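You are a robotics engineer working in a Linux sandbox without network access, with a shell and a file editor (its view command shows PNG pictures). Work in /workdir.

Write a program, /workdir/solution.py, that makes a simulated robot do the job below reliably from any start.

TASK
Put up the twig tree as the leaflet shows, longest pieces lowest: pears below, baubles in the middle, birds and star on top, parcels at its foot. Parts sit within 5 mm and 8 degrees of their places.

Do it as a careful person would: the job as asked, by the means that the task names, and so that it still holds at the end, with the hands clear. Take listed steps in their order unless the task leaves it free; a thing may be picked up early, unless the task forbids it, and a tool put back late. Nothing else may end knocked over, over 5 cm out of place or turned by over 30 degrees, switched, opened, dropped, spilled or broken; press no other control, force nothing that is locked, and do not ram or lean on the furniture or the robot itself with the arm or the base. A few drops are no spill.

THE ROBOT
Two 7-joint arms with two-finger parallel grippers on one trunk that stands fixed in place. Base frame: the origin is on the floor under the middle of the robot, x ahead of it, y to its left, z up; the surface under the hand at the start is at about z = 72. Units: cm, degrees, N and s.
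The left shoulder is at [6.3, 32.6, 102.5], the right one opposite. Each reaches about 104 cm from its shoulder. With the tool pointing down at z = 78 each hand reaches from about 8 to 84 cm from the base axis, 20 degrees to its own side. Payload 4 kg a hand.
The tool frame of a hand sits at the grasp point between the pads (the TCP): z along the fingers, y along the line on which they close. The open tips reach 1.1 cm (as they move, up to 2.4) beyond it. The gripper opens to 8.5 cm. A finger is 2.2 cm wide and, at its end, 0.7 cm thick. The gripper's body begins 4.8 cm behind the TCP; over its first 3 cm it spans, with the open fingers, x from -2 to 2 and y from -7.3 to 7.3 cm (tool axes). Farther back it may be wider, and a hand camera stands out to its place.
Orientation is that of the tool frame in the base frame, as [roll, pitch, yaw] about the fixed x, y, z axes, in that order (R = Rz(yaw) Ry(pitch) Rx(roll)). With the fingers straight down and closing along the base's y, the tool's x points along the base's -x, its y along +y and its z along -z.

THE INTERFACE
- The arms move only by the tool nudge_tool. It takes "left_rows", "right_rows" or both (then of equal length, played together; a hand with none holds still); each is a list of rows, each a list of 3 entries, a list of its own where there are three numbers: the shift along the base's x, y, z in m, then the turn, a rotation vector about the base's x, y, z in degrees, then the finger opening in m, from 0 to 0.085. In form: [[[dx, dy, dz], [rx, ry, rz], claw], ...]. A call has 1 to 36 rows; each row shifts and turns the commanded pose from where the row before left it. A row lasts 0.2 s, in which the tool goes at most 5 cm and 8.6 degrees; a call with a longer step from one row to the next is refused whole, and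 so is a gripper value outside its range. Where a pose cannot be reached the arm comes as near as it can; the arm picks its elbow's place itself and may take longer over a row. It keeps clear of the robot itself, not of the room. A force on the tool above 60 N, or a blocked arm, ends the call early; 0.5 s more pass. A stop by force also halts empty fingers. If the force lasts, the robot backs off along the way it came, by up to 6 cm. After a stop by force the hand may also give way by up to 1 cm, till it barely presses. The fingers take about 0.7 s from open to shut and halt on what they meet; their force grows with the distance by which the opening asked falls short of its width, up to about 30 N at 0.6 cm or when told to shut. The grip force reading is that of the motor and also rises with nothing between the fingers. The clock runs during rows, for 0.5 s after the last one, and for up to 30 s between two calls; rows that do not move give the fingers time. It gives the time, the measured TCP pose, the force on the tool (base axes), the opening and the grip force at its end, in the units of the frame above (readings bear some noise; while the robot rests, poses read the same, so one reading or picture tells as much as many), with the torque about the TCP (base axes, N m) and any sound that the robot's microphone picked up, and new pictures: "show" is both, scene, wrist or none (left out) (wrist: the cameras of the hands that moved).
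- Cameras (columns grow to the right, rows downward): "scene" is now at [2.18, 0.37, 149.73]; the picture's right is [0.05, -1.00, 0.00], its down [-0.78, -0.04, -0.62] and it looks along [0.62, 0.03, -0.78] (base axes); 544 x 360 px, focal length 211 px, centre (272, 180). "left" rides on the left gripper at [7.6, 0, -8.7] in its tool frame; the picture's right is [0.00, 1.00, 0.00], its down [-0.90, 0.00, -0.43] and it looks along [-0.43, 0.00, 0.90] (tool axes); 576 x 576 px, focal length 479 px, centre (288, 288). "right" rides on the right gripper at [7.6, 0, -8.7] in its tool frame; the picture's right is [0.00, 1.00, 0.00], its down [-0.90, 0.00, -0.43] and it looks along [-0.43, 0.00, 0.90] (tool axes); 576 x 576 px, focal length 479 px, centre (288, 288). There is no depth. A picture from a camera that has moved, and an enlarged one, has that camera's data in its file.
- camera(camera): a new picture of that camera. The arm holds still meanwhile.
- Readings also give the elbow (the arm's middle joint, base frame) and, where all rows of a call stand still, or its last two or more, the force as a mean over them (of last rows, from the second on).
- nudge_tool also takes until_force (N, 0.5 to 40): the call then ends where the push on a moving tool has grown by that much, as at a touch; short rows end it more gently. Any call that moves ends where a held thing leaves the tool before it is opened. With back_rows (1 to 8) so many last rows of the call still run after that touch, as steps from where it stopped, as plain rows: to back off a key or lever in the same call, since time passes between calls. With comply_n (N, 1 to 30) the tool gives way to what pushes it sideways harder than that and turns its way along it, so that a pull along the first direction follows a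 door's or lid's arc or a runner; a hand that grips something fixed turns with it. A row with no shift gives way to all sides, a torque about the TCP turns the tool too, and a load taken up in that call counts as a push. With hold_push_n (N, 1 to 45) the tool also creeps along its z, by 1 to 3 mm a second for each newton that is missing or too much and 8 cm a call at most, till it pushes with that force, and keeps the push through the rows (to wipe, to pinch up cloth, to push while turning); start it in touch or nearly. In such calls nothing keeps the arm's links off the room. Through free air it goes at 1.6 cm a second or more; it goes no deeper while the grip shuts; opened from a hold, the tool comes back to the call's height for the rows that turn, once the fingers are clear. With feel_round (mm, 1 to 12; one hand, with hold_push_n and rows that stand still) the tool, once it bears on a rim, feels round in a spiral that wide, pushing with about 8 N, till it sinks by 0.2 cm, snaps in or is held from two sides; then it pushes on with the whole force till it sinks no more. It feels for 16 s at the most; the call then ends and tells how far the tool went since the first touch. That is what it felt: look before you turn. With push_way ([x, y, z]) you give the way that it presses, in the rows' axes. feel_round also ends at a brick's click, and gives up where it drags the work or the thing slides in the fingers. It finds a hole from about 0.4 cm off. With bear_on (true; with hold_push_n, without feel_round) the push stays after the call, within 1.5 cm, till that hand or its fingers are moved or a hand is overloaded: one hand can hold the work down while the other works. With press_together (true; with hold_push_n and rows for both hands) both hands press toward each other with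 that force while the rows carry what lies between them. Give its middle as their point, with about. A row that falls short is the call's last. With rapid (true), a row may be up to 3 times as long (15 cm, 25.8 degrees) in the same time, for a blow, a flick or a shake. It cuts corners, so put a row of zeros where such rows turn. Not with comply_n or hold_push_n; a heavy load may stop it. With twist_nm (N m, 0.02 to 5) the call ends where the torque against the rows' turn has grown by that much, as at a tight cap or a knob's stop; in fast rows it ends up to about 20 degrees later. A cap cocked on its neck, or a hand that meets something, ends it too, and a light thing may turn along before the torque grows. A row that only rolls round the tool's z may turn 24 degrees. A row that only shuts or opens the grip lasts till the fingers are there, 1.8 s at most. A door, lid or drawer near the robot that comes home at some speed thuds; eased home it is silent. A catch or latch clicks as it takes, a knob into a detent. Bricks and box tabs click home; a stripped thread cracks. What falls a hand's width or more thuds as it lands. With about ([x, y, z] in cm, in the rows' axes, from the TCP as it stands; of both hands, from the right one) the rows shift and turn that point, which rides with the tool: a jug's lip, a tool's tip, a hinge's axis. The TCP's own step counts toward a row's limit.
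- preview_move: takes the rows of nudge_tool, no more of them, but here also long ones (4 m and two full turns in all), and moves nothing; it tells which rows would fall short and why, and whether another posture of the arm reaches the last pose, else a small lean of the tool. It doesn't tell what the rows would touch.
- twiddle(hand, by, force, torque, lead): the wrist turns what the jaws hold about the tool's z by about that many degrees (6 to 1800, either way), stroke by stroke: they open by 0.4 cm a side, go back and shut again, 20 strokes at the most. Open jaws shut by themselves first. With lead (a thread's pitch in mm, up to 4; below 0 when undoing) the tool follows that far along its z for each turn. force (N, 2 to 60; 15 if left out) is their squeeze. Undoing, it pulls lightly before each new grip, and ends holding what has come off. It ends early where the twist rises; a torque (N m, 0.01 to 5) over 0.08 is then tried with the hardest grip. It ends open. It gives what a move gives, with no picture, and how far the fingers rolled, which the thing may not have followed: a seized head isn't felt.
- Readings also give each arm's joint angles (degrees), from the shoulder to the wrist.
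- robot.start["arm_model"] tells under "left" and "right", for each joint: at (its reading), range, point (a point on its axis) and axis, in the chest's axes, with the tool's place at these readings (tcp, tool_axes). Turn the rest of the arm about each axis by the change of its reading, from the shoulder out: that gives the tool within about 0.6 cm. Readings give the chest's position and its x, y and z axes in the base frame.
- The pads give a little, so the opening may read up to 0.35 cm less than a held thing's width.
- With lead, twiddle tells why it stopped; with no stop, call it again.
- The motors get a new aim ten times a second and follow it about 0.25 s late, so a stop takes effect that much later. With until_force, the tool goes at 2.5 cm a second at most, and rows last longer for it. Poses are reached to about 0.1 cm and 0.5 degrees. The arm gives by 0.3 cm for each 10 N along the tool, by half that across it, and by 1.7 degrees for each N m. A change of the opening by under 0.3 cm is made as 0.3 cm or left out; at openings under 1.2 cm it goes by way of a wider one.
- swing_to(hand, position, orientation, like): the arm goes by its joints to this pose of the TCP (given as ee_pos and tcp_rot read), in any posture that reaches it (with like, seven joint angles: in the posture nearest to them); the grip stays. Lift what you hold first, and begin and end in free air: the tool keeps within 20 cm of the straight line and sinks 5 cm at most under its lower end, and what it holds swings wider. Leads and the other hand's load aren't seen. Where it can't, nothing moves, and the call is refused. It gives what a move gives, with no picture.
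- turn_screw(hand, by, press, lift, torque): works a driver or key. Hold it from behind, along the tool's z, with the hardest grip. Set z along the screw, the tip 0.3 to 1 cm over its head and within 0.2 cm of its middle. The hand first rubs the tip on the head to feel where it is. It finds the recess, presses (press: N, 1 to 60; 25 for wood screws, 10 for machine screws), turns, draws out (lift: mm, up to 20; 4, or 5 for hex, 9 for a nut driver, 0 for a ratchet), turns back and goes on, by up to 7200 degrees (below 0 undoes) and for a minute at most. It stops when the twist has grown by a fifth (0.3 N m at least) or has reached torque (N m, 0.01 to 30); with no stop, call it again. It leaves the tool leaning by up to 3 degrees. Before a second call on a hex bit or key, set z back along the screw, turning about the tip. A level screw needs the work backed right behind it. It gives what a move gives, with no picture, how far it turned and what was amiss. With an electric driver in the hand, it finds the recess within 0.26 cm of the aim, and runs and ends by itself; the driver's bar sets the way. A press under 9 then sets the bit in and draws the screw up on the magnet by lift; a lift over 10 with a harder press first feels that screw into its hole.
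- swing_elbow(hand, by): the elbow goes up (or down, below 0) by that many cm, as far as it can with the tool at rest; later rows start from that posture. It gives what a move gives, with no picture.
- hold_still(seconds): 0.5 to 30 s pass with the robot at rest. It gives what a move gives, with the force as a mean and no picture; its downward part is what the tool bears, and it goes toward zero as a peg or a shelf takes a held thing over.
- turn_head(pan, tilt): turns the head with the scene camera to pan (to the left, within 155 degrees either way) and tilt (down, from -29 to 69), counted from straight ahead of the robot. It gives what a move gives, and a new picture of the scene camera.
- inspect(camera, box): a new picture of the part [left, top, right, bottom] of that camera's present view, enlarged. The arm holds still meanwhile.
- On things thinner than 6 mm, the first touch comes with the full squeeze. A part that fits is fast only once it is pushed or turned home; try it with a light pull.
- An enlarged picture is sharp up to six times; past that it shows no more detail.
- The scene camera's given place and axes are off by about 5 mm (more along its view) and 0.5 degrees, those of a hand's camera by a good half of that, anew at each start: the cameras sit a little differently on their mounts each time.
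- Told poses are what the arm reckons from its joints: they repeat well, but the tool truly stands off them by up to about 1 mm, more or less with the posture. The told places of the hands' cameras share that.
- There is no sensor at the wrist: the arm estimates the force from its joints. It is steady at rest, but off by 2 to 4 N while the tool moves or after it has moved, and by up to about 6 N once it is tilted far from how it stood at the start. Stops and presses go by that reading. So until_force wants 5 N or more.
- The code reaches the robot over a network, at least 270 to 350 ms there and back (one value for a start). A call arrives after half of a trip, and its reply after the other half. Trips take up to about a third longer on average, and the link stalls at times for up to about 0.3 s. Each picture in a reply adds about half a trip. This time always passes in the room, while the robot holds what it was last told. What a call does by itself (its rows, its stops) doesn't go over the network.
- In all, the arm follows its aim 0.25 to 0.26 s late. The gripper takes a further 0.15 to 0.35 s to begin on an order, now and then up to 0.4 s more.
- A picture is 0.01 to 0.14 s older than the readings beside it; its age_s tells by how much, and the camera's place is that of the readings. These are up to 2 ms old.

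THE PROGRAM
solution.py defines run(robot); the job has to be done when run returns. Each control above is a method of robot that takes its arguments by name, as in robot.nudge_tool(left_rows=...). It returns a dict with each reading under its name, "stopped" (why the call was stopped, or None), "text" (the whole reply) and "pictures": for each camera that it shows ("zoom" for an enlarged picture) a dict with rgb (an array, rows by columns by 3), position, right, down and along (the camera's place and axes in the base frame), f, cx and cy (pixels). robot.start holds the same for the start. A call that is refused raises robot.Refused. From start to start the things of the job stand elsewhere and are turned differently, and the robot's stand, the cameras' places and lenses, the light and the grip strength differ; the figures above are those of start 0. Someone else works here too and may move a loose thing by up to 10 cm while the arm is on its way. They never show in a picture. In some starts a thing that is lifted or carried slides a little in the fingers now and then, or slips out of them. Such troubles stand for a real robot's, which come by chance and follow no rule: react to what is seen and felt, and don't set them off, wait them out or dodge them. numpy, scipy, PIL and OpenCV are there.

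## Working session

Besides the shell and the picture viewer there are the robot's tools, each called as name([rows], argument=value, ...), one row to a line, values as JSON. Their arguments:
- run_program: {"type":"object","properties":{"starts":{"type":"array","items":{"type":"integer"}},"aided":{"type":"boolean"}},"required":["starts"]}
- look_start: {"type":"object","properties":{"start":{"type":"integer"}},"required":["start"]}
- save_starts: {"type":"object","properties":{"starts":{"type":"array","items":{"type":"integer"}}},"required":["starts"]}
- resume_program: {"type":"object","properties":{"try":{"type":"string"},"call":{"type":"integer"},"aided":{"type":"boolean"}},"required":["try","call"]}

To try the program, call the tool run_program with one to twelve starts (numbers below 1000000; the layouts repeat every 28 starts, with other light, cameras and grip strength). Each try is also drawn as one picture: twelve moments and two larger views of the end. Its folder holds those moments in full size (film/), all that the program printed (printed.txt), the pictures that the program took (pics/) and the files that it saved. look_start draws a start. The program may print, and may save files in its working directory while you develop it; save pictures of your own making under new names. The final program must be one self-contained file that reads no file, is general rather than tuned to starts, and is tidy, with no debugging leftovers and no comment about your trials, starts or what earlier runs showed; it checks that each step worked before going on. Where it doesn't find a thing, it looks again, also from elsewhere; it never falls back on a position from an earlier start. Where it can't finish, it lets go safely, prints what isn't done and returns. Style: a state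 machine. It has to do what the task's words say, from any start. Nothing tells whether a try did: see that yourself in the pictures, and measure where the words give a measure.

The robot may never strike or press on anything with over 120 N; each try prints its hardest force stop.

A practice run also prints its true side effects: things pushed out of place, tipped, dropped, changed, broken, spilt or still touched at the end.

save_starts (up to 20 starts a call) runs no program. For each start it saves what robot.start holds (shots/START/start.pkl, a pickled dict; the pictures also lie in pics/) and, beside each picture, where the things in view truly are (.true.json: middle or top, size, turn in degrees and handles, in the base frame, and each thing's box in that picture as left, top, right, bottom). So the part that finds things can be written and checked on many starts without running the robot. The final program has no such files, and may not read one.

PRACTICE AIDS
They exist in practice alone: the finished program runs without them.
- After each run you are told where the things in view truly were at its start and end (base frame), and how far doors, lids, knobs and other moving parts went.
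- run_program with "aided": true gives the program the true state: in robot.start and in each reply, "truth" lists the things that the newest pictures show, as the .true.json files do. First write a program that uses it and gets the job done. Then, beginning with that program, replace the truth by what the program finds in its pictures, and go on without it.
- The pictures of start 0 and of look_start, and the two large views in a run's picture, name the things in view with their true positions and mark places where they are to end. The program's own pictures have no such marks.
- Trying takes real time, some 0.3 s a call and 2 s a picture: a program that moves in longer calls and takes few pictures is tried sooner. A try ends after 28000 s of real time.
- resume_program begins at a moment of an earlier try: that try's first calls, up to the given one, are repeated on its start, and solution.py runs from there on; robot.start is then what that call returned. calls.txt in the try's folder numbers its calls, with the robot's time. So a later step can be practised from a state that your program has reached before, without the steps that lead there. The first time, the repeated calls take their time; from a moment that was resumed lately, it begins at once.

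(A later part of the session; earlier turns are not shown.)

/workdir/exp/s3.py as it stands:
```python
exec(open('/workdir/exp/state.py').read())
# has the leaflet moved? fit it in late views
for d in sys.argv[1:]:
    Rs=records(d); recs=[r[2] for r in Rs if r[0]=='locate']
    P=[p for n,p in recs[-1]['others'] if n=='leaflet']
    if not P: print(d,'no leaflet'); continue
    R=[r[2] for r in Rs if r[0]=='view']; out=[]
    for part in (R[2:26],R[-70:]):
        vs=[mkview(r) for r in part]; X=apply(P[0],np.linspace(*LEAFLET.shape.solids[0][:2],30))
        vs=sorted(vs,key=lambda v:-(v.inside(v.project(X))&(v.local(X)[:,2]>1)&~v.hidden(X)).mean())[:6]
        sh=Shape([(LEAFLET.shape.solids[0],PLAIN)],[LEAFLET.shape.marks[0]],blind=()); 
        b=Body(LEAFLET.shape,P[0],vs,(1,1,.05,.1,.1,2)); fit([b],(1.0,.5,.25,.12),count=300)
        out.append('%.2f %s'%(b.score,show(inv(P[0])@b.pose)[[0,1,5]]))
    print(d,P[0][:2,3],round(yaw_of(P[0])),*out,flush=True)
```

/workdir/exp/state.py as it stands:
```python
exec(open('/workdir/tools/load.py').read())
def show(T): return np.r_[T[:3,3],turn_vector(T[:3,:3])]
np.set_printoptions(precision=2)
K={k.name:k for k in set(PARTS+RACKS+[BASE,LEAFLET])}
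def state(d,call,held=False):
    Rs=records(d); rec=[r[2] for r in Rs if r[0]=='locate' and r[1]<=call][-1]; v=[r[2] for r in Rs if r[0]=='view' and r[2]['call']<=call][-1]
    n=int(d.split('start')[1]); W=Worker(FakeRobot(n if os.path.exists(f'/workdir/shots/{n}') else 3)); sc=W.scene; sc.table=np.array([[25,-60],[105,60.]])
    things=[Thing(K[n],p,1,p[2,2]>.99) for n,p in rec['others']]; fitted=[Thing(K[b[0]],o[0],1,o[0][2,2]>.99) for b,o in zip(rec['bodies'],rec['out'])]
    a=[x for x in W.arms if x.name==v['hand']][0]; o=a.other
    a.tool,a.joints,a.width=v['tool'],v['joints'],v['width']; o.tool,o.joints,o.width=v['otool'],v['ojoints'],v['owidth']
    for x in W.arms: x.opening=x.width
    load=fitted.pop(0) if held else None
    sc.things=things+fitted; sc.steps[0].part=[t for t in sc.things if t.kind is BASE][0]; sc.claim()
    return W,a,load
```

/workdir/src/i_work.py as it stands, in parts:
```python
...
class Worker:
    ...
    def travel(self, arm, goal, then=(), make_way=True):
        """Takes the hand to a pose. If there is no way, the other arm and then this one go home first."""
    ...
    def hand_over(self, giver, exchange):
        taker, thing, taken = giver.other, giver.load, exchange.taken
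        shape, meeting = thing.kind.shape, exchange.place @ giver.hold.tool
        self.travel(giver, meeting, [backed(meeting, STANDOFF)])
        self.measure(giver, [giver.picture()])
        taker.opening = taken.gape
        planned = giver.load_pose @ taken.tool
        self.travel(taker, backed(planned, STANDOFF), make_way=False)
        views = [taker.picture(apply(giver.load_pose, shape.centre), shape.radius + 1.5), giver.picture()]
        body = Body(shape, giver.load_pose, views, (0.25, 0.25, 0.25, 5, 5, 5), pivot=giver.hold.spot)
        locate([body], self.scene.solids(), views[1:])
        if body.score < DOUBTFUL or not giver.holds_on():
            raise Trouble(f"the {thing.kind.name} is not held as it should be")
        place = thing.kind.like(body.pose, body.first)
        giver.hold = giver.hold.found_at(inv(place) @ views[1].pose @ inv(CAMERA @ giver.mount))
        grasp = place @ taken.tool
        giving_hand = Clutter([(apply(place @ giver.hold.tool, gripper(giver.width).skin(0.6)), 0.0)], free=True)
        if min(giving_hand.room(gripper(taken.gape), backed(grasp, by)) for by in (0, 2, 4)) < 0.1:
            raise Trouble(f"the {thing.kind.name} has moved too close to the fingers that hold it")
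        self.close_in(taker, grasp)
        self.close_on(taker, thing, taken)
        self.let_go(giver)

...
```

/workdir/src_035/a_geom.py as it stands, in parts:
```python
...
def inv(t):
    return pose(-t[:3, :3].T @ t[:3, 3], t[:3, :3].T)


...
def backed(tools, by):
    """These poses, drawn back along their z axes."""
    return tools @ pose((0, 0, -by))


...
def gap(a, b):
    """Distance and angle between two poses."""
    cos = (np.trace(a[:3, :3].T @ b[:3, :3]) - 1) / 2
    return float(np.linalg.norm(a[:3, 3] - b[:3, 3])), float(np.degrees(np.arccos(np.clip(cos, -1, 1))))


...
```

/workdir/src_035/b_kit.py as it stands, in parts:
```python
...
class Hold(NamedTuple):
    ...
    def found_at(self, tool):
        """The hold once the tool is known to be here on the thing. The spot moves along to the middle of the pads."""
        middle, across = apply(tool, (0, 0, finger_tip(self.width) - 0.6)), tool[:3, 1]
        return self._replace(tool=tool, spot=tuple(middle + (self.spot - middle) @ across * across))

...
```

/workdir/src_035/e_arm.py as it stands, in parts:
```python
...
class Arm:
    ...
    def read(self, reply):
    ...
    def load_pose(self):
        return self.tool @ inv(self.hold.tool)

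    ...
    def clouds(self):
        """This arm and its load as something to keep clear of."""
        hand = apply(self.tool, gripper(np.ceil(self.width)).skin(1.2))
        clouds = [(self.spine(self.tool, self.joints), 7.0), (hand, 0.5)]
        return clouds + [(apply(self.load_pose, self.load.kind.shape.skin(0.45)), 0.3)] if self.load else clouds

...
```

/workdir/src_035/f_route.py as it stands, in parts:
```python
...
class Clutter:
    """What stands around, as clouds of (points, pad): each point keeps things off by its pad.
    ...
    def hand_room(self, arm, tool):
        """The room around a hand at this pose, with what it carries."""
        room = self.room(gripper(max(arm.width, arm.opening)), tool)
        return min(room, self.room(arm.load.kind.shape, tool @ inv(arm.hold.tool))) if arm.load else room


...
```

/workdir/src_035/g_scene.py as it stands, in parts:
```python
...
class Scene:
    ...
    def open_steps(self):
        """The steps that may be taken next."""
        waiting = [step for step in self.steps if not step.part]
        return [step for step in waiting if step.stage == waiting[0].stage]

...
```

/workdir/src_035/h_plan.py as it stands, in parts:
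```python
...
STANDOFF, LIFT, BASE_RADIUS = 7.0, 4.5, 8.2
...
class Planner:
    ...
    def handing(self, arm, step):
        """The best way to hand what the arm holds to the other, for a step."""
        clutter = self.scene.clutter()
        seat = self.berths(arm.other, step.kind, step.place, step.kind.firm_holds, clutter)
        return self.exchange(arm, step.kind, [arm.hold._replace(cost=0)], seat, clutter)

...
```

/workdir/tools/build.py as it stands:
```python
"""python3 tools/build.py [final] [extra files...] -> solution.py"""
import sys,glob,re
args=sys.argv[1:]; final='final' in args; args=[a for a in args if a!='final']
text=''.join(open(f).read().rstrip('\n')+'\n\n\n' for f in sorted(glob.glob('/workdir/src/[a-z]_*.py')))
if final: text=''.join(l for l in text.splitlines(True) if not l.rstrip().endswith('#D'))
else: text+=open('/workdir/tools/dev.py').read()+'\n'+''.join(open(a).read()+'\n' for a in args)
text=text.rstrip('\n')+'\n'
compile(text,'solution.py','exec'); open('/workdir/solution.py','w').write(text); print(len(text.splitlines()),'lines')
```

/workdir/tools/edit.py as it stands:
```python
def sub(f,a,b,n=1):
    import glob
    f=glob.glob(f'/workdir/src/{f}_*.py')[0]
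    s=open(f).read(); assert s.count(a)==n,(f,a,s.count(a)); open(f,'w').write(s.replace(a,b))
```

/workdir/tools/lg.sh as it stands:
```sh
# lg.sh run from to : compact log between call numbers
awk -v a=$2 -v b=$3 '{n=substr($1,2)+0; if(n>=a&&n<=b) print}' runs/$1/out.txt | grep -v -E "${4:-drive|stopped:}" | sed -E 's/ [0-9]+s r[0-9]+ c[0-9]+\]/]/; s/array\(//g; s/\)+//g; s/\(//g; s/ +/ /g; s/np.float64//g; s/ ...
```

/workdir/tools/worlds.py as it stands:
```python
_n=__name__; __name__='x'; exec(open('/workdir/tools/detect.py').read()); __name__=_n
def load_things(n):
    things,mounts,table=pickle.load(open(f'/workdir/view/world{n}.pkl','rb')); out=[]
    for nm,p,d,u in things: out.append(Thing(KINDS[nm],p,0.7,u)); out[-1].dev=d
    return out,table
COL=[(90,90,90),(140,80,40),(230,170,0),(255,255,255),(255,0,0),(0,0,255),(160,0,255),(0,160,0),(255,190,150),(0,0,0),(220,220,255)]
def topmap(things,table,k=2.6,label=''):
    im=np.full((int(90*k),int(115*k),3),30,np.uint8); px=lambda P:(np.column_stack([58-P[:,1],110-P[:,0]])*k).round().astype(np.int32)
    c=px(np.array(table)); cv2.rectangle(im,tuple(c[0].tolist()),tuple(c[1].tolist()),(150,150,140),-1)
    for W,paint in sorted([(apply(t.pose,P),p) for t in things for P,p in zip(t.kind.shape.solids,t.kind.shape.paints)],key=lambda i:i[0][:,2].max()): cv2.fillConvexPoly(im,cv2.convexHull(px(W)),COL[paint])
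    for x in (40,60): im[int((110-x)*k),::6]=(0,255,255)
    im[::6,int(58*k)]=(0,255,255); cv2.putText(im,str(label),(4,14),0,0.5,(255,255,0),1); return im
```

```bash
cd /workdir; cat > exp/s8.py <<'EOF'
exec(open('/workdir/exp/state.py').read())
for call in (429,435,440,463):
    W,a,load=state('035_start116',call,held=True); sc=W.scene; L,R=W.arms
    a.load=load; T=inv(load.pose)@a.tool
    h=min(load.kind.holds,key=lambda h:sum(gap(h.tool,T))); a.hold=h.found_at(T); a.opening=0
    step=sc.open_steps()[0]; print(call,a.name,step.kind.name,'hold',show(T),h.width)
    ex=W.planner.handing(a,step); print(' ex',ex.cost,show(ex.taken.tool),ex.taken.gape,'axes',ex.given.tool[:3,2]@ex.taken.tool[:3,2])
    R.opening=ex.taken.gape; planned=a.load_pose@ex.taken.tool; other=Clutter(L.clouds(),free=True)
    for name,c in zip(('spine','hand','load'),L.clouds()):
        print('  ',name,[round(Clutter([c],True).hand_room(R,backed(planned,b)),2) for b in (0,2,4,7,9)],R.width)
EOF
python3 exp/s8.py; grep -n "def gripper" -A32 src/b_kit.py
```

```text
429 left short branch hold [ -0.05   2.15  -1.8   58.5  -58.87  76.47] 0.6
 ex 4.520753117492221 [   1.34    0.      2.6    -0.   -135.     -0.  ] 2.7 axes -0.181127362128743
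   spine [3.0, 3.0, 3.0, 3.0, 3.0] 2.73
   hand [0.31, 1.67, 3.0, 3.0, 3.0] 2.73
   load [0.25, 0.39, 0.39, 1.09, 3.0] 2.73
435 left short branch hold [ -0.04   2.14  -1.85  56.84 -57.39  76.88] 0.6
 ex 4.55552049851733 [   1.34    0.      2.6    -0.   -135.     -0.  ] 2.7 axes -0.20116885688656594
   spine [3.0, 3.0, 3.0, 3.0, 3.0] 2.73
   hand [0.31, 1.67, 3.0, 3.0, 3.0] 2.73
   load [0.25, 0.39, 0.39, 1.09, 3.0] 2.73
440 left short branch hold [ -0.03   2.12  -1.86  56.57 -57.34  76.85] 0.6
 ex 4.553881412066979 [   1.34    0.      2.6    -0.   -135.     -0.  ] 2.7 axes -0.20133111722671423
   spine [3.0, 3.0, 3.0, 3.0, 3.0] 2.73
   hand [0.33, 1.68, 3.0, 3.0, 3.0] 2.73
   load [0.25, 0.39, 0.39, 1.09, 3.0] 2.73
463 left short branch hold [ -0.04   2.15  -1.33  68.23  68.65 -69.01] 0.6
 ex 4.37809784511154 [   1.34    0.      2.6    -0.   -135.     -0.  ] 2.7 axes -0.02023788795428259
   spine [3.0, 3.0, 3.0, 3.0, 3.0] 2.73
   hand [0.1, 1.29, 2.48, 3.0, 3.0] 2.73
   load [0.25, 0.39, 0.39, 1.09, 3.0] 2.73
137:def gripper_shape(width):
138-    """The whole hand, a little ample behind the fingers."""
139-    backing = [(0.75, 0.6, 0.6), (0.75, 1.25, 0.6), (0.75, 1.45, 1.1), (1.45, 0.1, 3.75), (1.45, 3.3, 4.4),
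140-               (1.45, 0.1, 5.0)]
141-    inward, outward, back = 0.6 - width / 2, 6.6 - 0.42 * width, finger_tip(width) + 9.3
142-    links = [(2.1, 0, 3.6), (2.1, 3.4, 4.4), (2.1, inward, back), (2.1, outward, back), (2.1, outward, back - 3.3)]
143-    palm = [(x, s * y, z) for x in (-2.1, 2.1) for s in (-1, 1) for y, z in ((2.3, -4.6), (4.4, -8), (4.4, -10.2))]
144-    body = [palm, lathe([(4.2, -9.9), (4.2, -20)], 10), box((3, -1.7, -13), (10.3, 1.7, -8.72)),
145-            box((3, -5, -16.6), (8, 5, -13.2)), box((-5.6, -1.7, -12.3), (-2.5, 1.7, -7.6))]
146-    return Shape(pads(width) + finger_pair(width, backing) + finger_pair(width, links) + [(b, BLACK) for b in body])
147-
148-
149:def gripper(width):
150-    return gripper_shape(round(float(np.clip(width, 0, 8.5)), 1))
151-
152-
153-# ---------------------------------------------------------------------------
154-# The kinds of things, how each may be held, and the steps of the leaflet.
155-# ---------------------------------------------------------------------------
156-
157-class Hold(NamedTuple):
158-    """The tool's pose in a thing's frame, the `spot` of the thing that lies between the pads, its width there,
159-    and the opening with which the fingers come and go. By a `firm` hold a part can be seated.
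160-    A `flush` one is on flat faces, which the pads square up."""
161-
162-    tool: np.ndarray
163-    spot: tuple
164-    width: float
165-    gape: float
166-    cost: float
167-    firm: bool
168-    flush: bool
169-
170-    def seen_from(self, change):
171-        """The same hold in another frame."""
172-        return self._replace(tool=change @ self.tool, spot=tuple(apply(change, self.spot)))
173-
174-    def found_at(self, tool):
175-        """The hold once the tool is known to be here on the thing. The spot moves along to the middle of the pads."""
176-        middle, across = apply(tool, (0, 0, finger_tip(self.width) - 0.6)), tool[:3, 1]
177-        return self._replace(tool=tool, spot=tuple(middle + (self.spot - middle) @ across * across))
178-
179-    def varied(self, rng):
180-        """A hold a little off this one. The closing pads will turn and push the thing into line."""
181-        tilt = pose(self.spot, turn(rng.normal(0, 7, 3))) @ pose(np.negative(self.spot))
```

```bash
cd /workdir; python3 - <<'EOF'
exec(open('tools/edit.py').read())
sub('i','''        planned = giver.load_pose @ taken.tool
        self.travel(taker, backed(planned, STANDOFF), make_way=False)
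''','''        giving_arm = Clutter(giver.clouds(), free=True)
        waits = [backed(giver.load_pose @ taken.tool, STANDOFF + more) for more in (0, 1, 2, 4)]
        self.travel(taker, max(waits, key=lambda tool: min(giving_arm.hand_room(taker, tool), 1.6)), make_way=False)
''')
EOF
python3 tools/build.py; (timeout 550 python3 tools/fake.py 6 2>&1 | tail -5)
```

```text
2850 lines
6 23s [65.  3.] [57.  1.] put 3 ho 3 swing4 rows2684 elbow34 cal5 insp44 The tree is up.
```

run_program(starts=[342,62,116,398,370,360])

```text
start 342: the program ran to its end; ended at 1269 s after 602 calls; force stops 0; side effects: none; picture: runs/036_start342/film.png
truly, at the start (base frame, cm): tree base middle [64.6, 3.4, 74.6], turned 114.0 degrees; tiny parcel middle [48.4, -31.3, 73.2], turned -121.0 degrees; tiny parcel middle [41.6, -33.8, 73.2], turned -24.0 degrees; tiny parcel middle [42.1, -14.5, 73.2], turned -57.0 degrees; long trunk piece middle [68.3, -15.3, 76.6], turned -98.0 degrees; long branch middle [45.2, -6.0, 73.1], turned -77.0 degrees; tree pear middle [62.1, -26.6, 73.9], turned -77.0 degrees; long branch middle [83.8, 36.4, 73.1], turned 11.0 degrees; tree pear middle [65.6, -33.2, 73.9], turned -92.0 degrees; medium trunk piece middle [53.8, -13.4, 75.9], turned -98.0 degrees; medium branch middle [70.6, 34.8, 73.3], turned -171.0 degrees; tree bauble middle [73.7, -25.0, 73.2], turned -117.0 degrees; medium branch middle [59.9, 18.4, 72.9], turned -19.0 degrees; tree bauble middle [85.6, -33.7, 73.2], turned -105.0 degrees; short trunk piece middle [61.0, -14.3, 75.2], turned -98.0 degrees; short branch middle [82.3, 24.2, 73.1], turned -25.0 degrees
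truly, at the end (base frame, cm): tree base middle [57.0, 2.1, 74.6], turned 115.0 degrees; tiny parcel middle [61.8, -0.9, 74.6], turned 25.0 degrees; tiny parcel middle [62.1, 4.5, 74.6], turned 25.0 degrees; tiny parcel middle [57.6, 7.8, 74.6], turned -155.0 degrees; long trunk piece middle [57.0, 2.2, 79.6], turned 116.0 degrees; long branch middle [54.4, 7.7, 84.8], turned 116.0 degrees; tree pear middle [52.6, 11.4, 88.6], turned 7.0 degrees; long branch middle [59.6, -3.3, 84.8], turned -64.0 degrees; tree pear middle [61.3, -7.0, 88.6], turned 90.0 degrees; medium trunk piece middle [57.0, 2.2, 85.3], turned 25.0 degrees; medium branch middle [52.4, -0.1, 89.9], turned -154.0 degrees; tree bauble middle [64.5, 5.7, 92.9], turned 1.0 degrees; medium branch middle [61.6, 4.4, 89.9], turned 25.0 degrees; tree bauble middle [49.6, -1.4, 92.9], turned -36.0 degrees; short trunk piece middle [57.0, 2.2, 89.6], turned -65.0 degrees; short branch middle [58.8, -1.6, 93.5], turned -65.0 degrees
The tree is up.

start 62: the program ran to its end; ended at 1400 s after 626 calls; force stops 0; side effects: none; picture: runs/036_start62/film.png
truly, at the start (base frame, cm): tree base middle [64.6, 3.4, 74.6], turned 114.0 degrees; tiny parcel middle [48.4, -31.4, 73.2], turned -121.0 degrees; tiny parcel middle [41.5, -33.8, 73.2], turned -24.0 degrees; tiny parcel middle [42.0, -14.5, 73.2], turned -57.0 degrees; long trunk piece middle [68.3, -15.3, 76.6], turned -98.0 degrees; long branch middle [45.2, -6.0, 73.1], turned -77.0 degrees; tree pear middle [62.1, -26.7, 73.9], turned -77.0 degrees; long branch middle [83.8, 36.3, 73.1], turned 11.0 degrees; tree pear middle [65.6, -33.2, 73.9], turned -92.0 degrees; medium trunk piece middle [53.7, -13.4,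 75.9], turned -98.0 degrees; medium branch middle [70.6, 34.8, 73.3], turned -171.0 degrees; tree bauble middle [73.7, -25.0, 73.2], turned -117.0 degrees; medium branch middle [59.9, 18.4, 72.9], turned -19.0 degrees; tree bauble middle [85.6, -33.7, 73.2], turned -105.0 degrees; short trunk piece middle [61.0, -14.4, 75.2], turned -98.0 degrees; short branch middle [82.3, 24.1, 73.1], turned -25.0 degrees
truly, at the end (base frame, cm): tree base middle [57.7, 1.9, 74.6], turned 122.0 degrees; tiny parcel middle [62.8, -0.7, 74.6], turned 31.0 degrees; tiny parcel middle [62.5, 4.8, 74.6], turned -148.0 degrees; tiny parcel middle [57.8, 7.5, 74.6], turned -58.0 degrees; long trunk piece middle [57.7, 1.8, 79.6], turned -58.0 degrees; long branch middle [54.5, 7.1, 84.8], turned 122.0 degrees; tree pear middle [63.1, -6.8, 88.6], turned -126.0 degrees; long branch middle [60.9, -3.3, 84.8], turned -58.0 degrees; tree pear middle [52.5, 10.5, 88.6], turned 116.0 degrees; medium trunk piece middle [57.7, 1.8, 85.3], turned -149.0 degrees; medium branch middle [53.3, -0.8, 89.9], turned -149.0 degrees; tree bauble middle [64.8, 6.1, 92.9], turned -57.0 degrees; medium branch middle [62.2, 4.5, 89.9], turned 31.0 degrees; tree bauble middle [50.7, -2.3, 92.9], turned 16.0 degrees; short trunk piece middle [57.7, 1.8, 89.6], turned -59.0 degrees; short branch middle [59.9, -1.8, 93.5], turned -59.0 degrees
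The tree is up.

start 116: the program ran to its end; ended at 1280 s after 615 calls; force stops 0; side effects: none; picture: runs/036_start116/film.png
truly, at the start (base frame, cm): tree base middle [67.4, 5.3, 74.6], turned -87.0 degrees; tiny parcel middle [68.1, -25.0, 73.2], turned 162.0 degrees; tiny parcel middle [44.2, -32.0, 73.2], turned -169.0 degrees; tiny parcel middle [56.9, -26.1, 73.2], turned -117.0 degrees; long trunk piece middle [59.6, -10.8, 76.6], turned -88.0 degrees; long branch middle [70.4, 36.8, 73.1], turned -119.0 degrees; tree pear middle [77.4, -17.5, 73.9], turned 120.0 degrees; long branch middle [46.6, 2.9, 73.1], turned -180.0 degrees; tree pear middle [55.4, -37.3, 73.9], turned 68.0 degrees; medium trunk piece middle [41.0, -14.3, 75.3], turned 24.0 degrees; medium branch middle [49.5, 14.8, 73.3], turned 16.0 degrees; tree bauble middle [69.6, -19.5, 73.2], turned -71.0 degrees; medium branch middle [79.4, -4.6, 72.9], turned 51.0 degrees; tree bauble middle [71.2, -30.8, 73.2], turned -58.0 degrees; short trunk piece middle [52.2, -11.1, 75.2], turned -88.0 degrees; short branch middle [47.6, 26.4, 73.1], turned -128.0 degrees
truly, at the end (base frame, cm): tree base middle [57.4, 3.4, 74.6], turned -83.0 degrees; tiny parcel middle [53.8, 7.7, 74.6], turned 97.0 degrees; tiny parcel middle [51.8, 2.7, 74.6], turned -172.0 degrees; tiny parcel middle [55.1, -1.8, 74.6], turned 7.0 degrees; long trunk piece middle [57.4, 3.4, 79.6], turned -84.0 degrees; long branch middle [58.1, -2.7, 84.8], turned -84.0 degrees; tree pear middle [56.3, 13.4, 88.6], turned 39.0 degrees; long branch middle [56.7, 9.4, 84.8], turned 96.0 degrees; tree pear middle [58.5, -6.7, 88.6], turned -69.0 degrees; medium trunk piece middle [57.4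, 3.4, 85.3], turned 6.0 degrees; medium branch middle [62.5, 3.9, 89.9], turned 6.0 degrees; tree bauble middle [49.3, 2.5, 92.9], turned -103.0 degrees; medium branch middle [52.3, 2.8, 89.9], turned -174.0 degrees; tree bauble middle [65.6, 4.3, 92.9], turned -115.0 degrees; short trunk piece middle [57.4, 3.4, 89.6], turned -84.0 degrees; short branch middle [57.0, 7.5, 93.5], turned 96.0 degrees
The tree is up.

start 398: the program ran to its end; ended at 1324 s after 625 calls; force stops 0; side effects: none; picture: runs/036_start398/film.png
truly, at the start (base frame, cm): tree base middle [64.6, 3.4, 74.6], turned 114.0 degrees; tiny parcel middle [48.4, -31.3, 73.2], turned -121.0 degrees; tiny parcel middle [41.6, -33.8, 73.2], turned -24.0 degrees; tiny parcel middle [42.1, -14.5, 73.2], turned -57.0 degrees; long trunk piece middle [68.3, -15.3, 76.6], turned -98.0 degrees; long branch middle [45.2, -6.0, 73.1], turned -77.0 degrees; tree pear middle [62.1, -26.6, 73.9], turned -77.0 degrees; long branch middle [83.8, 36.4, 73.1], turned 11.0 degrees; tree pear middle [65.6, -33.2, 73.9], turned -92.0 degrees; medium trunk piece middle [53.8, -13.4, 75.9], turned -98.0 degrees; medium branch middle [70.6, 34.8, 73.3], turned -171.0 degrees; tree bauble middle [73.7, -25.0, 73.2], turned -117.0 degrees; medium branch middle [59.9, 18.4, 72.9], turned -19.0 degrees; tree bauble middle [85.6, -33.7, 73.2], turned -105.0 degrees; short trunk piece middle [61.0, -14.3, 75.2], turned -98.0 degrees; short branch middle [82.3, 24.2, 73.1], turned -25.0 degrees
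truly, at the end (base frame, cm): tree base middle [57.0, 1.7, 74.6], turned 117.0 degrees; tiny parcel middle [61.8, -1.2, 74.6], turned -153.0 degrees; tiny parcel middle [62.0, 4.2, 74.6], turned -153.0 degrees; tiny parcel middle [57.5, 7.4, 74.6], turned 117.0 degrees; long trunk piece middle [57.0, 1.7, 79.6], turned 117.0 degrees; long branch middle [54.2, 7.1, 84.8], turned 117.0 degrees; tree pear middle [61.6, -7.3, 88.6], turned 77.0 degrees; long branch middle [59.8, -3.7, 84.8], turned -63.0 degrees; tree pear middle [52.4, 10.7, 88.6], turned -86.0 degrees; medium trunk piece middle [57.0, 1.7, 85.3], turned -153.0 degrees; medium branch middle [52.4, -0.6, 89.9], turned -153.0 degrees; tree bauble middle [64.3, 5.4, 92.9], turned -163.0 degrees; medium branch middle [61.6, 4.1, 89.9], turned 27.0 degrees; tree bauble middle [49.7, -2.0, 92.9], turned 8.0 degrees; short trunk piece middle [57.0, 1.7, 89.6], turned -63.0 degrees; short branch middle [58.9, -2.0, 93.5], turned -63.0 degrees
The tree is up.

start 370: the program ran to its end; ended at 1541 s after 749 calls; force stops 0; side effects: tw branch medium is still touched; picture: runs/036_start370/film.png
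truly, at the start (base frame, cm): tree base middle [64.6, 3.4, 74.6], turned 114.0 degrees; tiny parcel middle [48.4, -31.3, 73.2], turned -121.0 degrees; tiny parcel middle [41.6, -33.8, 73.2], turned -24.0 degrees; tiny parcel middle [42.1, -14.5, 73.2], turned -57.0 degrees; long trunk piece middle [68.3, -15.3, 76.6], turned -98.0 degrees; long branch middle [45.2, -6.0, 73.1], turned -77.0 degrees; tree pear middle [62.1, -26.6, 73.9], turned -77.0 degrees; long branch middle [83.8, 36.4, 73.1], turned 11.0 degrees; tree pear middle [65.6, -33.2, 73.9], turned -92.0 degrees; medium trunk piece middle [53.8, -13.4, 75.9], turned -98.0 degrees; medium branch middle [70.6, 34.8, 73.3], turned -171.0 degrees; tree bauble middle [73.7, -25.0, 73.2], turned -117.0 degrees; medium branch middle [59.9, 18.4, 72.9], turned -19.0 degrees; tree bauble middle [85.6, -33.7, 73.2], turned -105.0 degrees; short trunk piece middle [61.0, -14.3, 75.2], turned -98.0 degrees; short branch middle [82.3, 24.2, 73.1], turned -25.0 degrees
truly, at the end (base frame, cm): tree base middle [57.2, 2.0, 74.6], turned 120.0 degrees; tiny parcel middle [62.2, -0.7, 74.6], turned 29.0 degrees; tiny parcel middle [57.5, 7.7, 74.6], turned 30.0 degrees; long trunk piece middle [57.3, 2.0, 79.6], turned -60.0 degrees; long branch middle [60.3, -3.3, 84.9], turned -60.0 degrees; tree pear middle [62.1, -26.6, 73.9], turned -77.0 degrees; long branch middle [54.2, 7.3, 84.9], turned 120.0 degrees; tree pear middle [65.6, -33.2, 73.9], turned -92.0 degrees; medium trunk piece middle [57.2, 2.0, 85.3], turned 30.0 degrees; medium branch middle [52.6, -0.6, 89.8], turned -150.0 degrees; tree bauble middle [73.7, -25.0, 73.2], turned -117.0 degrees; medium branch middle [43.6, 54.1, 99.9], turned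 -166.0 degrees; short trunk piece middle [61.0, -14.3, 75.2], turned -98.0 degrees; short branch middle [82.3, 24.2, 73.1], turned -25.0 degrees; tree bird middle [56.0, -23.9, 73.4], turned -161.0 degrees; short branch middle [48.2, 27.1, 73.1], turned 77.0 degrees
Not in place: medium branch, short trunk piece, short branch, short branch, star, pear, pear, bauble, bauble, bird, bird.

start 360: the program ran to its end; ended at 1094 s after 532 calls; force stops 0; side effects: none; picture: runs/036_start360/film.png
truly, at the start (base frame, cm): tree base middle [51.8, -0.2, 74.6], turned 175.0 degrees; tiny parcel middle [48.4, -38.2, 73.2], turned 38.0 degrees; tiny parcel middle [37.5, -29.0, 73.2], turned -115.0 degrees; tiny parcel middle [43.3, -24.4, 73.2], turned 118.0 degrees; long trunk piece middle [66.9, -15.5, 76.6], turned -90.0 degrees; long branch middle [67.9, 1.3, 73.1], turned 153.0 degrees; tree pear middle [67.3, -22.9, 73.9], turned -47.0 degrees; long branch middle [33.5, 11.8, 73.1], turned -25.0 degrees; tree pear middle [65.0, -42.5, 73.9], turned 83.0 degrees; medium trunk piece middle [52.2, -15.5, 75.9], turned -90.0 degrees; medium branch middle [44.4, 23.3, 73.3], turned 40.0 degrees; tree bauble middle [63.3, -30.3, 73.2], turned -72.0 degrees; medium branch middle [76.5, 30.6, 72.9], turned 129.0 degrees; tree bauble middle [75.2, -39.2, 73.2], turned 23.0 degrees; short trunk piece middle [72.9, -7.7, 74.6], turned 143.0 degrees; short branch middle [53.2, 34.5, 73.1], turned -103.0 degrees
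truly, at the end (base frame, cm): tree base middle [51.8, -0.2, 74.6], turned 175.0 degrees; tiny parcel middle [56.8, 2.4, 74.6], turned 84.0 degrees; tiny parcel middle [52.3, 5.4, 74.6], turned -95.0 degrees; tiny parcel middle [47.3, 3.3, 74.6], turned 175.0 degrees; long trunk piece middle [51.8, -0.2, 79.6], turned 175.0 degrees; long branch middle [57.8, -0.7, 84.8], turned -5.0 degrees; tree pear middle [41.7, 0.8, 88.6], turned 64.0 degrees; long branch middle [45.7, 0.4, 84.8], turned 175.0 degrees; tree pear middle [61.9, -1.1, 88.6], turned -78.0 degrees; medium trunk piece middle [51.8, -0.2, 85.3], turned -95.0 degrees; medium branch middle [51.3, -5.3, 89.9], turned -95.0 degrees; tree bauble middle [52.5, 8.0, 92.9], turned 82.0 degrees; medium branch middle [52.2, 5.0, 89.9], turned 85.0 degrees; tree bauble middle [51.1, -8.3, 92.9], turned -11.0 degrees; short trunk piece middle [51.8, -0.2, 89.6], turned 175.0 degrees; short branch middle [47.6, 0.2, 93.5], turned 175.0 degrees
The tree is up.
```

```bash
cd /workdir; grep -n "TROUBLE" runs/036_start370/out.txt | cut -c1-140 | head -70; for d in 342 62 116 398 360; do echo == $d; grep "TROUBLE\|lift 13" runs/036_start$d/out.txt | cut -c1-140; done; python3 exp/s3.py 036_start342 036_start62 036_start398
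```

```text
180:[205 454s r566 c63] !! TROUBLE the long branch is not where it was 
196:[218 480s r591 c67] !! TROUBLE the long branch is not where it was 
295:[319 720s r846 c82] !! TROUBLE the medium branch has slipped out 
== 342
[371 817s r1000 c109] lift 13 -0.2751975357532501 [0. 3. 0.]
[453 970s r1153 c116] !! TROUBLE the pear is not where it was 
== 62
[239 536s r761 c143] !! TROUBLE the left arm finds no way 
[241 566s r800 c167] !! TROUBLE the left arm finds no way 
[243 592s r833 c186] !! TROUBLE the left arm finds no way 
[255 638s r873 c192] !! TROUBLE the long branch is not where it was 
[429 994s r1243 c215] !! TROUBLE the short branch is not where it was 
[442 1018s r1261 c216] lift 13 -0.18963313102722168 [-1.5  2.6  0. ]
== 116
[112 271s r405 c72] !! TROUBLE the long branch is not where it was 
[133 313s r450 c74] !! TROUBLE the star is not where it was 
[363 780s r969 c107] !! TROUBLE a move was stopped: stopped in row 5 (left hand): the held thing left the tool; the commanded pose is now th
== 398
[241 513s r632 c60] !! TROUBLE a move was stopped: stopped in row 10 (left hand): the held thing left the tool; the commanded pose is now th
[261 555s r692 c68] !! TROUBLE the medium branch has moved too close to the fingers that hold it 
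[281 601s r752 c72] !! TROUBLE the medium branch has moved too close to the fingers that hold it 
[301 646s r804 c77] !! TROUBLE the medium branch has moved too close to the fingers that hold it 
[429 931s r1114 c92] lift 13 -0.3019599914550781 [0. 3. 0.]
== 360
[461 947s r1160 c86] !! TROUBLE the bird is not where it was 
036_start342 [80.24 -0.07] 0 0.50 [-0.01 -0.03 -0.08] 0.75 [-0.1  -0.11  0.2 ]
036_start62 [80.1  -0.03] 1 0.53 [-0.12 -0.02 -0.71] 0.66 [-0.04  0.01  0.06]
036_start398 [80.    0.02] 0 0.57 [-0.18 -0.02 -0.54] 0.85 [-0.14  0.57  0.1 ]
```

View /workdir/runs/036_start370/film.png

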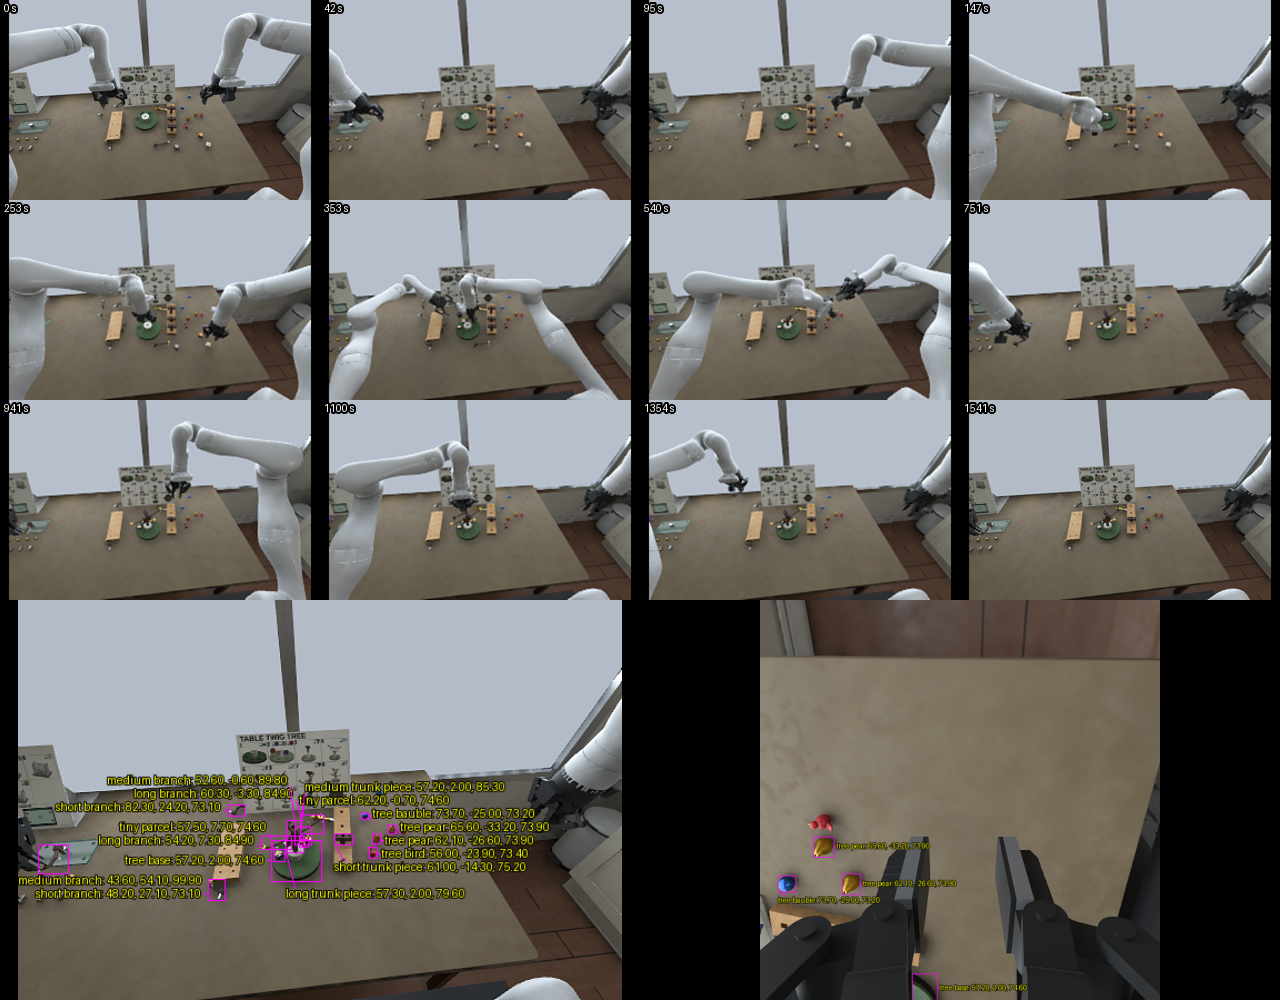

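```bash
cd /workdir; bash tools/lg.sh 036_start370 305 345 | cut -c1-230 | head -60; sed -n 315,326p runs/036_start370/calls.txt | cut -c1-250
```

```text
[305] loc 0.1s | medium branch v114:0.76/62 v115:0.83/96 [.03 .01 -.05 -0.1 -0.1 -0.3] | medium trunk piece v114:0.79/200 v115:0.82/171 [.01 -.01 .01 0.1 -0.0 -0.1] cam[-.00 .04 .02 -0.1 0.0 -0.0]
[305] hover [0.06 0.07 -0.05 -0.07 0.01 -0.06]
[306] push None [-0.03 -0.01 0.02 -0.07 0.19 -0.06] [-0.1 -0.3 2.5]
[308] loc 0.1s | medium branch v116:0.79/54 v117:0.86/110 [.06 .00 -.05 0.1 -0.4 -0.1] | medium trunk piece v116:0.78/156 v117:0.76/128 [-.03 .01 -.04 0.1 0.1 -0.3] cam[.01 .03 .01 -0.0 0.0 0.0]
[312] == VERIFY medium branch
[312] loc 0.5s | medium branch v118:0.85/127 v119:0.77/138 [.25 -.02 -.08 0.1 3.3 -0.2] | medium trunk piece v118:0.80/177 v119:0.74/138 [.04 -.01 .01 0.2 1.7 -0.0] cam[-.01 .00 .00 0.0 -0.0 -0.0]
[312] SITS medium branch [0.12 0.01 0.02 0.2 2.92 0.22]
[312] == CHOOSE medium branch
[312] options [inf]
[312] == REARRANGE medium branch
[312] == PICK_UP 
[312] pick medium branch [56.56 18.76 73.48] 5.0 left 1.42 2.82 [-0.28 -0.25 -0.93]
[315] loc 0.4s | medium branch v120:0.60/138 [.06 .01 .01 2.0 -1.1 1.3]
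[317] grip left medium branch 1.42 1.17 [-1.1 0.9 2.4]
[317] lift 1 2.8627803325653076 [0. 0. 0.]
[318] == CARRY 
[318] == PUT_DOWN 
[319] !! TROUBLE the medium branch has slipped out 
[319] == RECOVER 
[321] == LOOK_AGAIN 
[329] loc 0.1s | branch rack v123:0.85/205 v124:0.81/190 v125:0.86/183 v122:0.92/196 [.06 .03 .20 -0.2 0.1 0.1]
[329] loc 0.0s | short branch v124:0.62/67 v123:0.62/46 [.02 .03 .16 0.6 3.7 -0.9]
[329] found ['medium branch', 0.3, [64.51, 28.06, 73.8 ]] of 1
[329] == CHOOSE 
[329] == SURVEY 
315 711.0 s inspect
316 715.6 s nudge_tool
317 717.4 s nudge_tool
318 720.2 s nudge_tool
319 720.7 s camera
320 721.9 s nudge_tool
321 724.9 s nudge_tool
322 727.4 s nudge_tool
323 727.8 s camera
324 730.2 s nudge_tool
325 730.6 s camera
326 733.4 s nudge_tool
```

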